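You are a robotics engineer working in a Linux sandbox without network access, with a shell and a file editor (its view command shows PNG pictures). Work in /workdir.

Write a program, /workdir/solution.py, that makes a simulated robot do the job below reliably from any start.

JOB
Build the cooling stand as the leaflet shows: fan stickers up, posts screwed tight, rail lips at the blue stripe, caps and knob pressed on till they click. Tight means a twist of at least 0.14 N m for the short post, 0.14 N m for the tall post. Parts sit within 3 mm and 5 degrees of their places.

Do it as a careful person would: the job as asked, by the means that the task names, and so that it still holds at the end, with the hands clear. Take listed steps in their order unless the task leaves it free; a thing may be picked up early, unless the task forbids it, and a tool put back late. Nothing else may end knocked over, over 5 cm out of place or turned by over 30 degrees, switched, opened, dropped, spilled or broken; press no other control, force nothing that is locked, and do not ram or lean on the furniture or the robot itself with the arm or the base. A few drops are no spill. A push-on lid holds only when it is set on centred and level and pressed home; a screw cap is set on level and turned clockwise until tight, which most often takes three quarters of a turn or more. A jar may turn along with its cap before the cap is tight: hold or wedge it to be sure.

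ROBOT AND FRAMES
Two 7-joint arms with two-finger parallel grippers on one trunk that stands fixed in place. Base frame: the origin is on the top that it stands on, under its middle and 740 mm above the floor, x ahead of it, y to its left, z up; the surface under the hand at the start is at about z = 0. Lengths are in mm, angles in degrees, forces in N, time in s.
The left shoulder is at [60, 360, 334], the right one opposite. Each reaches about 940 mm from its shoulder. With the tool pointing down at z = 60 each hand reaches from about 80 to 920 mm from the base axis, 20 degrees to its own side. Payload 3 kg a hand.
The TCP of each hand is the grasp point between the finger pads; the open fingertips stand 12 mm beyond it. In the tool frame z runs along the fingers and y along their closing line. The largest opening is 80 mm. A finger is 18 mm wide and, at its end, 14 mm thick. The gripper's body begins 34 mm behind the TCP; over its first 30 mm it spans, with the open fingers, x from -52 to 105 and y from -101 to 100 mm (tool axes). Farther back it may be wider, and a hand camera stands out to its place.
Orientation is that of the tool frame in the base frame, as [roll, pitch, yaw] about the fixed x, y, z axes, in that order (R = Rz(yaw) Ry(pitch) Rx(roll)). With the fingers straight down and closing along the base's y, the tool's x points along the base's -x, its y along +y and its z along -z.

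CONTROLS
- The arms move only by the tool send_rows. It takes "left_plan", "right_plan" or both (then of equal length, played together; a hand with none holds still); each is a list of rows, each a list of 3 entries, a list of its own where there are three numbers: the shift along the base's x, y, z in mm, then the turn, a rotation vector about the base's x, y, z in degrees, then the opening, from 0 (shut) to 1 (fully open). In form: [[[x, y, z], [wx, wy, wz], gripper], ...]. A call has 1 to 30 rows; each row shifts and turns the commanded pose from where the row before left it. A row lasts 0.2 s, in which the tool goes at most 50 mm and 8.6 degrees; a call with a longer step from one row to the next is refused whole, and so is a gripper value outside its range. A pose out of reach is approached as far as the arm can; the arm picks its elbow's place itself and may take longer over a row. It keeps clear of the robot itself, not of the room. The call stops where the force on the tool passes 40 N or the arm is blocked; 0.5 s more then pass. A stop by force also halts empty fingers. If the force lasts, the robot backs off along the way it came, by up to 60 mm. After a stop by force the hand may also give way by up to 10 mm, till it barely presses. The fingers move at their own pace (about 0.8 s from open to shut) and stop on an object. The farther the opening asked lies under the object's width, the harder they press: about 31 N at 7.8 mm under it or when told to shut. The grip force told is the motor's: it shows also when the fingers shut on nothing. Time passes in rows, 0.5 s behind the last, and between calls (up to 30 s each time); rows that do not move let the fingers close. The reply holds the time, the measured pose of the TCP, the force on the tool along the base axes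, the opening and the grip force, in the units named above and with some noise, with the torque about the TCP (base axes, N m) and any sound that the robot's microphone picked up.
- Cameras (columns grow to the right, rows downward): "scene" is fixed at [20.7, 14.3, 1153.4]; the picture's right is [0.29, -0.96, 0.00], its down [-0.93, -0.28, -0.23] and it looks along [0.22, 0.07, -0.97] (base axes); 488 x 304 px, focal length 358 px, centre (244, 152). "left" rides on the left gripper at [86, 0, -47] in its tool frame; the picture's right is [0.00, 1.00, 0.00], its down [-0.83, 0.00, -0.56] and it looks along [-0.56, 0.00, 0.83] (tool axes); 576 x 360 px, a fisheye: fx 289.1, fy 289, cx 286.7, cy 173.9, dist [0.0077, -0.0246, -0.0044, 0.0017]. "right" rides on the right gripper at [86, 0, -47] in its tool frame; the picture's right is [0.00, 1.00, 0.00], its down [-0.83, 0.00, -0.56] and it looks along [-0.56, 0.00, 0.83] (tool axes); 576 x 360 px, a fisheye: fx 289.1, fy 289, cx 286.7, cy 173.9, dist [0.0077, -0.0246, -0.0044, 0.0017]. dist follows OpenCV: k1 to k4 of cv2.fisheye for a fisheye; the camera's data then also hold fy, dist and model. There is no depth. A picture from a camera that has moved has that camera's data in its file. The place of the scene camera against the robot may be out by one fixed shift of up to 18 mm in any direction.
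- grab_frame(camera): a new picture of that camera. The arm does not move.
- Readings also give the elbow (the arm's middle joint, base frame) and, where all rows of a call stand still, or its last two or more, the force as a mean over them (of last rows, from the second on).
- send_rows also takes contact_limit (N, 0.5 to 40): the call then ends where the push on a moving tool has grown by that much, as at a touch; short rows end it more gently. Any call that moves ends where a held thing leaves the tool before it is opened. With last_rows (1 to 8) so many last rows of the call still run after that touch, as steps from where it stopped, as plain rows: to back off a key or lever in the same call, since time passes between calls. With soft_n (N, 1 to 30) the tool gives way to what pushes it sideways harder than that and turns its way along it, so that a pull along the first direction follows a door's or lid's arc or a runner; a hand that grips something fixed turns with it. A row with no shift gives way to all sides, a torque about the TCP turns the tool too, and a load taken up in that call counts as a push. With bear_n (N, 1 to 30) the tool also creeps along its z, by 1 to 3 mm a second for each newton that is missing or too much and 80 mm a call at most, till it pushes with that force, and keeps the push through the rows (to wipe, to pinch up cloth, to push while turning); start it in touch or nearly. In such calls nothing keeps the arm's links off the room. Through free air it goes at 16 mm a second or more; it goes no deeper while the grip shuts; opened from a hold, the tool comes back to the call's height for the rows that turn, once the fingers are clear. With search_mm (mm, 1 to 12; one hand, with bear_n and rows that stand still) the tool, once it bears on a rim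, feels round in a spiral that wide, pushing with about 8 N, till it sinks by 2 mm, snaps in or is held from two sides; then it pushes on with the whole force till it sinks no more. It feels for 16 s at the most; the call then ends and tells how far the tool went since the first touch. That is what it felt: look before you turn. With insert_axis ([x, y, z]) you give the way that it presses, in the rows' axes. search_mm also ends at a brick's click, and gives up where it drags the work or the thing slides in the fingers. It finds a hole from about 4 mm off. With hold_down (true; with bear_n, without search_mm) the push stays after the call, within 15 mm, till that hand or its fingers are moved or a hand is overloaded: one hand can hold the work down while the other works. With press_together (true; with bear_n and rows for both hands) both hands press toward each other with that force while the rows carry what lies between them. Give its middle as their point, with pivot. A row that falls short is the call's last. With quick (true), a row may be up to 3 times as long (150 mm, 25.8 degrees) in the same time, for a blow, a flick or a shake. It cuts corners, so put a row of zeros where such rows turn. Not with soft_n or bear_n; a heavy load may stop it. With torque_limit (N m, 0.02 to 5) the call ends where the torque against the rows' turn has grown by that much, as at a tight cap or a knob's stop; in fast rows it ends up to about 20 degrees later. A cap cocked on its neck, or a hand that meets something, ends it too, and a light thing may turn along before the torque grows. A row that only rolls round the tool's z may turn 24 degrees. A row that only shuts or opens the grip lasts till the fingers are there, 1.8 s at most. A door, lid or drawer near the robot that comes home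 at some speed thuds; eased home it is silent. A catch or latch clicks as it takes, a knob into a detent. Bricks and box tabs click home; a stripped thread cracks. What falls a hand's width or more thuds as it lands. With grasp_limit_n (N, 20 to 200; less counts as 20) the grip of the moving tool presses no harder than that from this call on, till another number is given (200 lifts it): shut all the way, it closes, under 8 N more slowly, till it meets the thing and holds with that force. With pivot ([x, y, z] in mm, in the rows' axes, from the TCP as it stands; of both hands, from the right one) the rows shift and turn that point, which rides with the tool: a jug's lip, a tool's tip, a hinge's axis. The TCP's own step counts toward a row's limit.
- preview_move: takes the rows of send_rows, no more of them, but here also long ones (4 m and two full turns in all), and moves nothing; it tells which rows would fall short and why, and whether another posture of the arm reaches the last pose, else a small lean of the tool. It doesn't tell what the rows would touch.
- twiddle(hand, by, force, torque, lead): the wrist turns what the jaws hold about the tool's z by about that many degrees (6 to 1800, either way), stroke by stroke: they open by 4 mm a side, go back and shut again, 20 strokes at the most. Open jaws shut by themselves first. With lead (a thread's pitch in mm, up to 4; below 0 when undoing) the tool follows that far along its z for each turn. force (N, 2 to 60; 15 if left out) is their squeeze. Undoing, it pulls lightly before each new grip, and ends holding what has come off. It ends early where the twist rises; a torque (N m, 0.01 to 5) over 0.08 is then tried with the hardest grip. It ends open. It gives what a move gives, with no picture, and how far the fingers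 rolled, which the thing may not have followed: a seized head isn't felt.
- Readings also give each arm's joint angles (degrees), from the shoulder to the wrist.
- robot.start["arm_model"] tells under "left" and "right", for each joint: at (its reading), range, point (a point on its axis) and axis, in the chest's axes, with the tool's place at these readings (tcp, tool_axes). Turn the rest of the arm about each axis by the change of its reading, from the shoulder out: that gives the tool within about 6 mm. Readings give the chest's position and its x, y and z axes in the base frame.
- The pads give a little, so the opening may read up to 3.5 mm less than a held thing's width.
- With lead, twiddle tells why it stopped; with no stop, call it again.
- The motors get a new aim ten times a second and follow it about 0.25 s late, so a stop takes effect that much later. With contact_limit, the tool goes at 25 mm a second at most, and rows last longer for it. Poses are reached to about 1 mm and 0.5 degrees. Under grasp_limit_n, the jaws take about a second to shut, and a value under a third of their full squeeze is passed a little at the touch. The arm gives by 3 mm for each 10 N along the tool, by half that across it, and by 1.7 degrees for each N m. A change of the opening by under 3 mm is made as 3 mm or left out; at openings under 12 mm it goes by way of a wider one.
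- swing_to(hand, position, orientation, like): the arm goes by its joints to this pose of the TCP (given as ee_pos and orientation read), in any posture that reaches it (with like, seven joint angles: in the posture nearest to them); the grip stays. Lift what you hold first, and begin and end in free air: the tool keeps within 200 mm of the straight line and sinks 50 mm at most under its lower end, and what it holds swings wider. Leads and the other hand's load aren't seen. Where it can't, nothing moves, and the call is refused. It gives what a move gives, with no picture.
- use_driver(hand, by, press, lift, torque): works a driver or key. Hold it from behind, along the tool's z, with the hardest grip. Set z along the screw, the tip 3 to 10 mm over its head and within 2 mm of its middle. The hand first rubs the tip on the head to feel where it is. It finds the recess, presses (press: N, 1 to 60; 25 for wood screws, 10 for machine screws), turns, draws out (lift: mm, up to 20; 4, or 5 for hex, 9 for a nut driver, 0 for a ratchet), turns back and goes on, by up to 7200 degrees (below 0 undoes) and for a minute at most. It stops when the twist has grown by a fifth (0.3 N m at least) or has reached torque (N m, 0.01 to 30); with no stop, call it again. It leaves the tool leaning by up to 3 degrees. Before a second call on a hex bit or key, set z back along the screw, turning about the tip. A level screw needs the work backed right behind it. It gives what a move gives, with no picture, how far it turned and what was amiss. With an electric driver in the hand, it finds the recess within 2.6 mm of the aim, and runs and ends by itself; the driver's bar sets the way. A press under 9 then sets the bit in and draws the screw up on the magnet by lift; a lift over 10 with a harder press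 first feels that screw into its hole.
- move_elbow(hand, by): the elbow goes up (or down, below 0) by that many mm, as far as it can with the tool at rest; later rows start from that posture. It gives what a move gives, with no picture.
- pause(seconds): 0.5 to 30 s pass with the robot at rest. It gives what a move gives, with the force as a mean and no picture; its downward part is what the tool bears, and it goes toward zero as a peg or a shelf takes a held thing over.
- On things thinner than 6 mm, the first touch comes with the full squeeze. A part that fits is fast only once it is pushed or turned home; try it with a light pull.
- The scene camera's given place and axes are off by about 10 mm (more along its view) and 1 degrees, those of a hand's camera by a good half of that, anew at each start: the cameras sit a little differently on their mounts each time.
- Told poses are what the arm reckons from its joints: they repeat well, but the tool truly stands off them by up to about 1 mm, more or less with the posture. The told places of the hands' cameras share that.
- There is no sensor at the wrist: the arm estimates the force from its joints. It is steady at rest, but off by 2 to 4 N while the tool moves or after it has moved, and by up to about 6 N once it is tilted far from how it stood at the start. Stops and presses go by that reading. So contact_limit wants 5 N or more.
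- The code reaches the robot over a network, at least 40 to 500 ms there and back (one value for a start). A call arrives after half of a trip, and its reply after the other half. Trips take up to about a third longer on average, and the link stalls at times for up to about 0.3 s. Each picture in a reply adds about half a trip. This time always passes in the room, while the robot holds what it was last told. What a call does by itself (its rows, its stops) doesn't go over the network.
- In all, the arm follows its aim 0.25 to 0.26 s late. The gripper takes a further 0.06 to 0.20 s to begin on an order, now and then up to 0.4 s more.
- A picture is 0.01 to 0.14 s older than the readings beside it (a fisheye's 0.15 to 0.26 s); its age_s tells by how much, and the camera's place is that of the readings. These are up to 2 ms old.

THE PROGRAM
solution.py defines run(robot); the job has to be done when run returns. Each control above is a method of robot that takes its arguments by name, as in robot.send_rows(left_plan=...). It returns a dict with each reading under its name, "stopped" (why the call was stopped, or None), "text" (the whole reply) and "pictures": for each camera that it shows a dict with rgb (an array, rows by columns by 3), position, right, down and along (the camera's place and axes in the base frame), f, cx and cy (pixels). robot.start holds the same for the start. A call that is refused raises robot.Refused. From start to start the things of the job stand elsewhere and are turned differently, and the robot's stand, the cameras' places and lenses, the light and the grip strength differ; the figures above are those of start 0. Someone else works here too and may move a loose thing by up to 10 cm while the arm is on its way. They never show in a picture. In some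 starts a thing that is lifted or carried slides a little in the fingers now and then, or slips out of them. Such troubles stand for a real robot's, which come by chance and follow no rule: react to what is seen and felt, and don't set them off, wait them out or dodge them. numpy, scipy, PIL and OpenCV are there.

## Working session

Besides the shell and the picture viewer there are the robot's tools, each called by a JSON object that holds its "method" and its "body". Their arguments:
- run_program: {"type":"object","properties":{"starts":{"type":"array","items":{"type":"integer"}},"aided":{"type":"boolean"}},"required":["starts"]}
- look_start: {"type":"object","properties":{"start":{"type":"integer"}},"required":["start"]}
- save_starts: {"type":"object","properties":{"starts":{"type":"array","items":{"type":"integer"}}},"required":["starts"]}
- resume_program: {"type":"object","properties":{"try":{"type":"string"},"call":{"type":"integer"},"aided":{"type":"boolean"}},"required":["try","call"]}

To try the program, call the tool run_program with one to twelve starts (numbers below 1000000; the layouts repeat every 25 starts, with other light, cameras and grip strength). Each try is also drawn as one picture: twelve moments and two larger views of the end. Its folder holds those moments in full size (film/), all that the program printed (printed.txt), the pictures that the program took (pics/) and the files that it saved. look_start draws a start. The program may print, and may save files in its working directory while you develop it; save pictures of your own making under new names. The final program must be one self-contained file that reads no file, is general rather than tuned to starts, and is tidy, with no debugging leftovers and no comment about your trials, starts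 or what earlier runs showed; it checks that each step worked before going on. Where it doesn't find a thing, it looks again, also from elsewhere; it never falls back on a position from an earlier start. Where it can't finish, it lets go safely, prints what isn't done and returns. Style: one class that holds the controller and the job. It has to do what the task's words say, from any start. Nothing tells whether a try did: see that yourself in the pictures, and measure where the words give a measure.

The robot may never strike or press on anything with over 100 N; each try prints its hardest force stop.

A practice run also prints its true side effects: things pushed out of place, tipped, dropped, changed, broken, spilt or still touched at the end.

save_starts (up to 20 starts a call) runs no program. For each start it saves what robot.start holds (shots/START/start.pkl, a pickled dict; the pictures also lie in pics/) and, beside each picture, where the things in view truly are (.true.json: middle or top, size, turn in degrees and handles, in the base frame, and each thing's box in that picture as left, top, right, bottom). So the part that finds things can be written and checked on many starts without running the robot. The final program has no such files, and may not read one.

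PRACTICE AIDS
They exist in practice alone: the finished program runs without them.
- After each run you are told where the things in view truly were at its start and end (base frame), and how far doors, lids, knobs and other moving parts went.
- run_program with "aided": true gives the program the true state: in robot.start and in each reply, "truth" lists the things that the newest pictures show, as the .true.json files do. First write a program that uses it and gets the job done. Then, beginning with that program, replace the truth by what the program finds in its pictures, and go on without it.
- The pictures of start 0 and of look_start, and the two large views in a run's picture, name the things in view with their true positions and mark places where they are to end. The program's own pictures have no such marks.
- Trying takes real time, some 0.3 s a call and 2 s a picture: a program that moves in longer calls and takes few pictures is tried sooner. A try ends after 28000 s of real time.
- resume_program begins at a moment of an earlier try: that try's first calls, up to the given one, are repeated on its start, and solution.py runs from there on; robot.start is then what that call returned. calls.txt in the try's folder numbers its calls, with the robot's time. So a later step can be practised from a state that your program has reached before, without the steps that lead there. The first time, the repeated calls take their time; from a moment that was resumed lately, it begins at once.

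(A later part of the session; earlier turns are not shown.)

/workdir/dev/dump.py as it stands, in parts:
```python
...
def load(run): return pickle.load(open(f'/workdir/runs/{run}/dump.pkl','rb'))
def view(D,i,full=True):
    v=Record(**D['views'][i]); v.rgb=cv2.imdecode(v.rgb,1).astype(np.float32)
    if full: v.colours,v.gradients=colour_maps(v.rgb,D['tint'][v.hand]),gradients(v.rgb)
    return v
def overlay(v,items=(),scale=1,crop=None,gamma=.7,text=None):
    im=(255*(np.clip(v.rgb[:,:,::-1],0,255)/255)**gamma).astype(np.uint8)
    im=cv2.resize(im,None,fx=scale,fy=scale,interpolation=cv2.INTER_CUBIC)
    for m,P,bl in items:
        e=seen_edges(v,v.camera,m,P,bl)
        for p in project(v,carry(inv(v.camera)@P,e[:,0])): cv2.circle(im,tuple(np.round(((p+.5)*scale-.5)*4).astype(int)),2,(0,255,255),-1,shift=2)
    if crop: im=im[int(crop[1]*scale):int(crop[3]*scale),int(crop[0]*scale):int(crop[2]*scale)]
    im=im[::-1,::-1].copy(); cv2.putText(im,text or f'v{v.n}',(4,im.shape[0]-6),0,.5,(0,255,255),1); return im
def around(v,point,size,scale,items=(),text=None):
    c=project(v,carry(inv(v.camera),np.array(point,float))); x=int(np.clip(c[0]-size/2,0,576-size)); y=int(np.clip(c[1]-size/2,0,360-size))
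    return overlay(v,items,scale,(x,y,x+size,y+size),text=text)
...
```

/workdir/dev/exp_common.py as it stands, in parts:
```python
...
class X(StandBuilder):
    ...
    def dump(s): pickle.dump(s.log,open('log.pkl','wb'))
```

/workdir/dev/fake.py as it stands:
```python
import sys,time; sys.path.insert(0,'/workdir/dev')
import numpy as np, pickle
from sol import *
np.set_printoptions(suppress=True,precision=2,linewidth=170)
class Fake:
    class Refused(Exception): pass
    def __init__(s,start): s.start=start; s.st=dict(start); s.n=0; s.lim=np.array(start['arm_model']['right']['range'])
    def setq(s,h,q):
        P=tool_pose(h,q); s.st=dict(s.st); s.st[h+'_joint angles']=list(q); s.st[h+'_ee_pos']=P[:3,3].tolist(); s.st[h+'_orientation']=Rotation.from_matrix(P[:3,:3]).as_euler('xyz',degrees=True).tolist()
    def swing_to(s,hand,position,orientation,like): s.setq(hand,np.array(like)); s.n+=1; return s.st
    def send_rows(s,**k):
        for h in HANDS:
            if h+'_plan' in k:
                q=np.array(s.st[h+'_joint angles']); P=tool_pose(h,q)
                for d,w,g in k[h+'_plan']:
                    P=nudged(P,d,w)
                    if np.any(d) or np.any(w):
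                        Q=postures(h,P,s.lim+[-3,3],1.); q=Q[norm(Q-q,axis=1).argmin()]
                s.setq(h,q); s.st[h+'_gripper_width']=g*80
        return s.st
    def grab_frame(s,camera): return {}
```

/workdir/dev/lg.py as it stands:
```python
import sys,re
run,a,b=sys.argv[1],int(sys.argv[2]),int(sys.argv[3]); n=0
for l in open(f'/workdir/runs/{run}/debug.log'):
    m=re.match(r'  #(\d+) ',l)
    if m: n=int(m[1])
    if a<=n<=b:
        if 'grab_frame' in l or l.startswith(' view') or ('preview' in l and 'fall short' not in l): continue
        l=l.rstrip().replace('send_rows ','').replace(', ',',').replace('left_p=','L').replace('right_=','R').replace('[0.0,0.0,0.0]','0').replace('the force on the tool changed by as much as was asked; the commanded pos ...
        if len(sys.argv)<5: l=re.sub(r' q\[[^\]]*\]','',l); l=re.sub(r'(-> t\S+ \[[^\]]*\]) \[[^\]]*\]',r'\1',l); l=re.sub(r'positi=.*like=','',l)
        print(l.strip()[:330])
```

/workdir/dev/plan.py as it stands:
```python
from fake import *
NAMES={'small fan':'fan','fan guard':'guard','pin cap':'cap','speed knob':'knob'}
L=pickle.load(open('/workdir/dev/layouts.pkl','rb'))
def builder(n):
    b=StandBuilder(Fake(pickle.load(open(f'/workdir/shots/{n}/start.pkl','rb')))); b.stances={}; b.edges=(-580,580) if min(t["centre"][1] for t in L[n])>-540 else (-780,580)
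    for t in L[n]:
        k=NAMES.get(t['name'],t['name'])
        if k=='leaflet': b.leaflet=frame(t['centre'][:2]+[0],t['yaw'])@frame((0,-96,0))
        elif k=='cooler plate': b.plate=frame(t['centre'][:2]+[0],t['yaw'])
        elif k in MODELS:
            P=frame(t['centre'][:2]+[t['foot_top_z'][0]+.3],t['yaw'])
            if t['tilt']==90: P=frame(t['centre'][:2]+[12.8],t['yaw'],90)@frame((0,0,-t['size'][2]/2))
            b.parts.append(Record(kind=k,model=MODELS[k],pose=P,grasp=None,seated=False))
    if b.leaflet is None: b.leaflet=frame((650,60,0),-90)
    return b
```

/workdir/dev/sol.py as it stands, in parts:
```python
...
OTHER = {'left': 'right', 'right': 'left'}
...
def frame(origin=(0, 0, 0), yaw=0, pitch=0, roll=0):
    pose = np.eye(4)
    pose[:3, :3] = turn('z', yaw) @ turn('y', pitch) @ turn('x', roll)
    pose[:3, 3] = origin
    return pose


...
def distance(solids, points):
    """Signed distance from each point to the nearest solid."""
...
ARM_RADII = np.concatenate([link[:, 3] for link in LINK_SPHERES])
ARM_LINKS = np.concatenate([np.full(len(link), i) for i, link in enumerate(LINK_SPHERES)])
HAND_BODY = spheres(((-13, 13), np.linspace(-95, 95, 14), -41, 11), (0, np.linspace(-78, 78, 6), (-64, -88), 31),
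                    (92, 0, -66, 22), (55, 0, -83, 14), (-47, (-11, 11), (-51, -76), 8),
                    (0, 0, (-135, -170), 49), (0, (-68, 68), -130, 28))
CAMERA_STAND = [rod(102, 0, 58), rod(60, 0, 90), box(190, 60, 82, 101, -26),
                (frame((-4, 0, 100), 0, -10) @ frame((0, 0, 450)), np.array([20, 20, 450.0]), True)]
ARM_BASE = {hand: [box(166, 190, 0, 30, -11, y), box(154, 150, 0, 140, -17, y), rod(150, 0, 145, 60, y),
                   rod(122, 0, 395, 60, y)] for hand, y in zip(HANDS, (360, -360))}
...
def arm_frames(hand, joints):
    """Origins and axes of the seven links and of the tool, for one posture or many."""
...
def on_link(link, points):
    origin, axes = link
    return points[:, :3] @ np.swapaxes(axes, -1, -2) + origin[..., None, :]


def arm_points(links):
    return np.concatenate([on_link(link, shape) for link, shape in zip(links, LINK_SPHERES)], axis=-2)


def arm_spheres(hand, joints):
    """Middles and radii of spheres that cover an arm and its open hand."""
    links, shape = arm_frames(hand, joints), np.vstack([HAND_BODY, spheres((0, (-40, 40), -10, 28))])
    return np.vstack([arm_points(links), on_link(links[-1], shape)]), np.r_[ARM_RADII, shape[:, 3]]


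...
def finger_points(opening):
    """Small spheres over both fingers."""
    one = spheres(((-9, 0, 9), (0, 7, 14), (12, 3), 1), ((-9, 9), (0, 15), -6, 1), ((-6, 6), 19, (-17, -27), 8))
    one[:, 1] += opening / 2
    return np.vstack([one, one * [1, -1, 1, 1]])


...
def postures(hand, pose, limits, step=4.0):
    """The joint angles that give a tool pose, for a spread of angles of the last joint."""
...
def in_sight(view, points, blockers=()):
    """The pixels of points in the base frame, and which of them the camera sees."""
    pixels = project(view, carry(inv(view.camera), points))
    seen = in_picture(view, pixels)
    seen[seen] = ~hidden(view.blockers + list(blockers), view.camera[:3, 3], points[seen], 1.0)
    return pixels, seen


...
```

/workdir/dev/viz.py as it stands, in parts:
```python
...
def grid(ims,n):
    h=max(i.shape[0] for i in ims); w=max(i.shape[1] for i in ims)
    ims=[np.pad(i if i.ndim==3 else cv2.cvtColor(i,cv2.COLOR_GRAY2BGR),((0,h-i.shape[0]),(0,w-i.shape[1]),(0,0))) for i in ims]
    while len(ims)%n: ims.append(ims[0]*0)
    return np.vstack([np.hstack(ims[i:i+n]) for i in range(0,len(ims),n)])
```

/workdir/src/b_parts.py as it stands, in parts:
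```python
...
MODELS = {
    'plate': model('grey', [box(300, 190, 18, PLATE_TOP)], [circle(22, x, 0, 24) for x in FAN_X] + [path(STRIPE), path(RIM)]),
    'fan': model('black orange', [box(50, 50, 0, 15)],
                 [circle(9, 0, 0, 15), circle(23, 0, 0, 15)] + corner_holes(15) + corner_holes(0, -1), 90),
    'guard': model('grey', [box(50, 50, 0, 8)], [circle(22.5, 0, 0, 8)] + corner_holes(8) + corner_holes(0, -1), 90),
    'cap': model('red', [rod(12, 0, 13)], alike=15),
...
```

View /workdir/m.png

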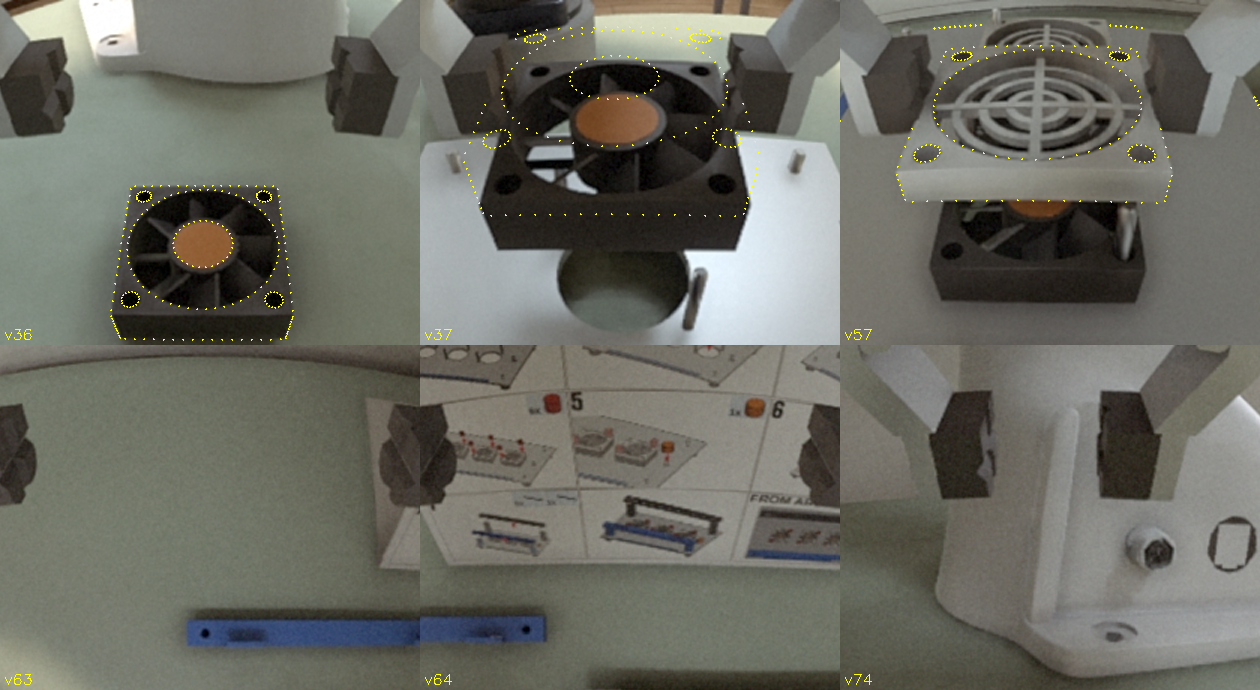

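```bash
cd /workdir/dev && cat > t26.py <<'EOF'
from dump import *
D=load('018_start1'); ims=[]
for i in range(91,99):
    v=view(D,i,False); p=np.array([[396,42,28.]])
    if in_sight(v,p)[1][0]: ims.append(around(v,p[0],100,3))
D=load('018_start13'); 
for i in (60,61):
    v=view(D,i,False); ims.append(overlay(v,[(MODELS[f[2]],f[7],f[6]) for f in D['fits'] if f[1]==[i]],2,(213,210,363,360)))
cv2.imwrite('/workdir/m.png',grid(ims,4))
EOF
python3 t26.py; cd ..; grep -B3 -A12 "TROUBLE.*out of place" runs/018_start13/debug.log | grep -E "fit|TROU|reach|stopped|MOVE" | cut -c1-400 | sed -E 's/F\[.*g[0-9.]+ //'; grep -E "fit " runs/018_start*/debug.log | awk '{k=$3" "$4; for(i=1;i<=NF;i++){if($i=="share")s=$(i+1); if($i=="fill")f=$(i+1)}; a[k]=a[k]" "substr(s,3)"/"substr(f,3)} END{for(k in a)print k":"substr(a[k],1,150)}' | sort
```

```text
 fit find_in_hand cap v60 x[ 1.3 -0.  -0.8 -0.  -0.3 -0. ] d[1.4 0.3 1. ] share 0.47 n32 fill 0.97
TROUBLE #520 v60 the cap is out of place in the fingers
 fit find_in_hand cap v61 x[-1.   0.4  0.6 -0.  -0.3 -0. ] d[1.1 0.3 0.7] share 1.00 n33 fill 0.90
check_seat cap: 89/96 00/00 86/00 00/00 00/00 91/00 88/00 89/00 98/00 98/00 88/00
check_seat fan: 98/48 96/53 96/41 92/40 92/49 94/33 97/48 98/51 97/50
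check_seat guard: 99/75 00/79 99/78 99/78 99/78 00/73 98/75
check_seat knob: 95/83
check_seat lipped: 88/00
check_seat plain: 00/49
check_seat short: 87/00 83/00 85/00 94/98
check_seat tall: 91/03 94/95 96/04 95/07
find_in_hand cap: 92/99 98/00 97/99 00/00 97/99 94/99 97/00 97/00 72/98 47/97 00/90 79/00 79/00 00/00 00/00 00/91 00/94 00/00 00/00 91/95 97/95 00/94 97/93 98/00 82/89
find_in_hand fan: 93/49 90/37 89/60 87/59 95/08 28/79 18/75 83/46 81/38 78/36 73/51 80/36 78/56 84/66 82/52 85/39 88/41 88/61 89/46 87/59 87/56
find_in_hand guard: 84/92 92/92 84/96 85/88 85/68 89/62 82/48 85/91 87/85 85/46 89/97 85/94 90/96 90/92 86/92 84/85 87/92 89/95 90/93 90/89 89/92 87/86
find_in_hand knob: 00/00 95/00 00/00 00/00 00/00 98/00 00/00 95/00 00/70 00/65
find_in_hand lipped: 89/87 95/96 92/92 96/95
find_in_hand plain: 96/98 91/66 95/60
find_in_hand short: 82/00 91/00 82/74 87/97 91/98
find_in_hand tall: 75/00 93/75 90/79 77/78 95/78 94/57
find_seat plate: 89/89 79/99 88/90 95/86 93/89 90/93 68/84 57/90 67/00 82/00 80/00 89/00 74/00 72/00 96/00 94/00 58/00 63/00 91/88 82/89 91/93 76/87 77/87 75/93 96/87
pick_up cap: 00/89 95/97 00/98 87/00 00/88 94/95 88/00 96/97 00/97 00/99 00/00 00/99 91/98 00/96
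pick_up fan: 99/71 97/86 95/37 99/65 95/74 79/83 87/69 96/66 98/85 93/73 09/00 97/92
pick_up guard: 99/71 98/79 98/67 97/68 98/68 00/00 98/78 95/74 96/66 99/80 98/76 96/70
pick_up knob: 91/00 91/00 91/00 85/00 88/99 91/00 95/00 89/00 87/00 90/38
pick_up lipped: 95/99 97/99 97/00
pick_up plain: 80/59 74/60
pick_up short: 87/00 90/00 89/97 88/99
pick_up tall: 79/62 91/71 69/80 83/63
```

View /workdir/m.png

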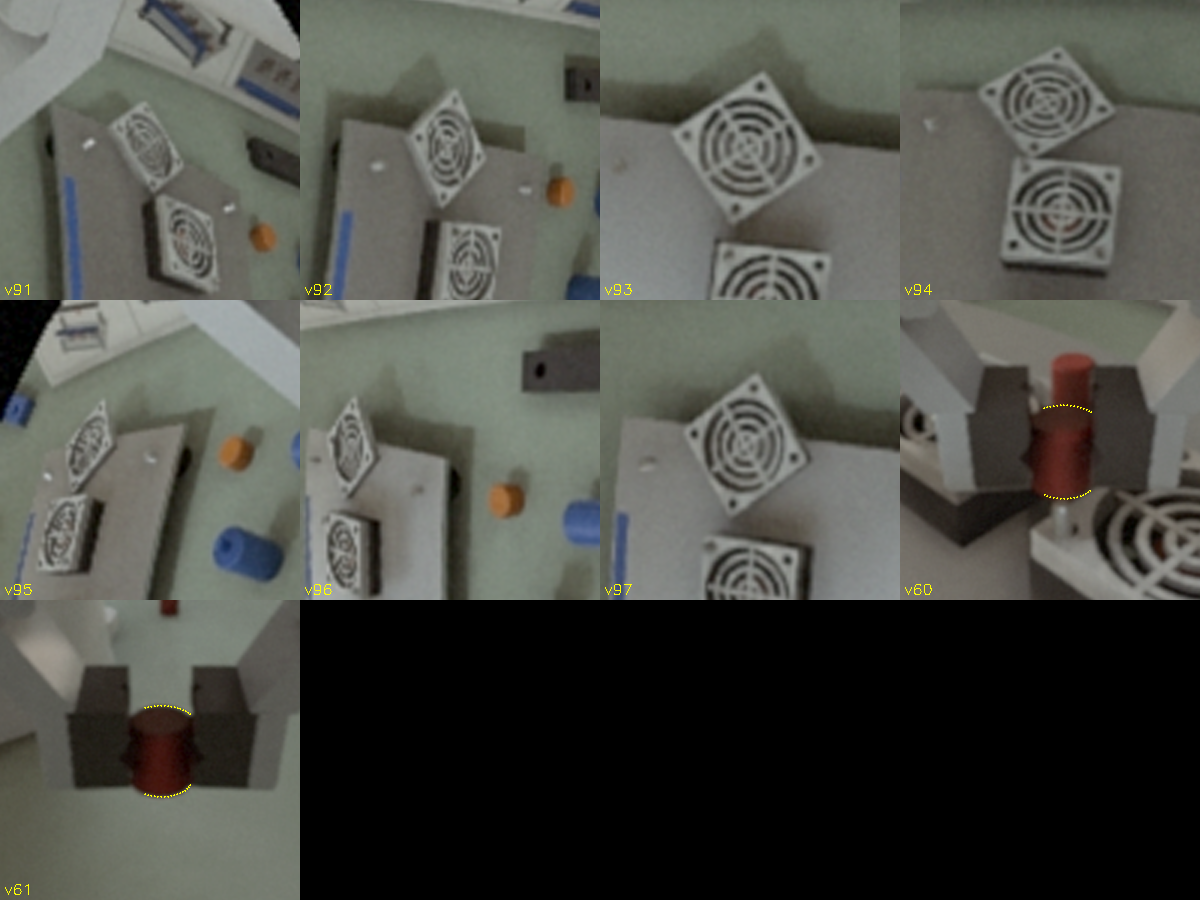

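```bash
cd /workdir
grep -A6 "fit find_in_hand cap v61" runs/018_start13/debug.log | grep -E "reach|stopped" | cut -c1-500 | sed -E 's/F\[.*g[0-9.]+ //'; cd dev; cat > t27.py <<'EOF'
from plan import *
b=builder(22)
def rep(tag,h,q,other):
    q=np.array(q,float)[None]; links=arm_frames(h,q); shape=np.vstack([HAND_BODY,finger_points(30)[::3]])
    P=np.vstack([arm_points(links)[0],on_link(links[-1],shape)[0]]); R=np.r_[ARM_RADII,shape[:,3]]; names=[f'L{l}' for l in ARM_LINKS]+['H']*len(shape)
    O,OR=arm_spheres(OTHER[h],np.array(other,float)); d=cdist(P,O)-R[:,None]-OR; i,j=np.unravel_index(d.argmin(),d.shape)
    base=np.array([60,360*(1 if h=='right' else -1)]); e=distance(ARM_BASE[OTHER[h]],P)-R; k=e.argmin(); c=distance(CAMERA_STAND,P)-R
    print(tag,'arm-arm',d.min().round(),names[i],P[i].round(),(names+['H']*9)[j],O[j].round(),'| base',e.min().round(),names[k],P[k].round(),'r',(norm(P[k,:2]-base)-R[k]).round(),'| stand',c.min().round(),P[c.argmin()].round())
T=frame((290.7,-119.5,24+7),29.9,-58.1,-179.9); Q=postures('left',T,b.limits); q=Q[norm(Q-[93,40,-14,115,-50,62,-34],axis=1).argmin()]
rep('a body','left',q,[15,-65,0,110,0,90,0])
rep('b other','left',[92,28,-13,117,-50,72,-38],[6,-51,-4,120,2,87,-2])
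rep('b2 refused','left',[92,28,-13,117,-50,72,-38],[0,-55,0,120,0,90,0])
rep('c refused','right',[55,37,23,112,33,30,-105],[45,-65,0,110,0,90,0])
EOF
python3 t27.py; cd ..; python3 dev/lg.py 018_start1 201 215 q | grep swing | tail -3 | cut -c1-200
```

```text
a body arm-arm 91.0 L5 [ 113. -222.  159.] L1 [  39. -283.  334.] | base 24.0 L5 [ 113. -222.  159.] r 97.0 | stand 47.0 [ 21.  78. 504.]
b other arm-arm -0.0 L5 [ 117. -222.  271.] L1 [  52. -280.  334.] | base 38.0 L5 [ 117. -222.  271.] r 99.0 | stand 63.0 [ 65. -28. 370.]
b2 refused arm-arm -5.0 L5 [ 117. -222.  271.] L1 [  60. -280.  334.] | base 38.0 L5 [ 117. -222.  271.] r 99.0 | stand 63.0 [ 65. -28. 370.]
c refused arm-arm 65.0 L4 [147. 202. 312.] L1 [ 39. 339. 334.] | base 40.0 H [156. 284. 150.] r 115.0 | stand 147.0 [143. 169. 111.]
#203 swing_to hand=left positi=[180,240,788] orient=[180,45,135] like=[45,-65,0,110,0,90,0] -> t339.2 [180.8,239,788] [179.9,45.1,134.7] F[1.1,-0.4,-0.2] T0.08 w79.8 g0.1 q[46,-65,0,110,0,90,0]
#204 swing_to hand=right positi=[175,255,78] orient=[180,32,-30] like=[54,37,22,113,37,31,-111] -> t343.4 [174.3,255.2,77.9] [-179.9,31.9,-29.5] F[-0.2,-1.3,-1] T02 w60.0 g0.1 q[52,37,24,113,35,31,-10
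```

```bash
cd /workdir && wc -l src/*.py dev/*.py && ls
```

```text
   261 src/a_geometry.py
   180 src/b_parts.py
   262 src/c_pictures.py
   277 src/d_motion.py
   157 src/e_seeing.py
   115 src/f_planning.py
   196 src/g_handling.py
    90 src/h_job.py
    47 dev/base.py
    29 dev/data.py
    56 dev/dbg.py
    30 dev/dump.py
    30 dev/exp_collect.py
    62 dev/exp_common.py
    43 dev/exp_fan.py
    40 dev/exp_post.py
    19 dev/exp_post2.py
    21 dev/exp_probe.py
    19 dev/exp_stand.py
    21 dev/fake.py
    52 dev/fit0.py
    40 dev/kin.py
    11 dev/layouts.py
    10 dev/lg.py
    97 dev/old_c.py
    26 dev/old_f.py
    15 dev/plan.py
    10 dev/show.py
  1538 dev/sol.py
    22 dev/t1.py
    17 dev/t10.py
    14 dev/t11.py
    11 dev/t12.py
     9 dev/t13.py
    11 dev/t14.py
    18 dev/t15.py
    17 dev/t16.py
    10 dev/t17.py
    31 dev/t18.py
     5 dev/t19.py
    12 dev/t2.py
    12 dev/t20.py
    21 dev/t21.py
    15 dev/t22.py
    14 dev/t23.py
    16 dev/t24.py
    14 dev/t25.py
     9 dev/t26.py
    13 dev/t27.py
    24 dev/t3.py
    19 dev/t4.py
     8 dev/t5.py
    14 dev/t6.py
    20 dev/t7.py
    19 dev/t8.py
    14 dev/t9.py
    11 dev/tq.py
    12 dev/v1.py
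    23 dev/viz.py
  4209 total
__pycache__
dev
m.png
m2.png
pics
runs
shots
solution.py
src
start0
```

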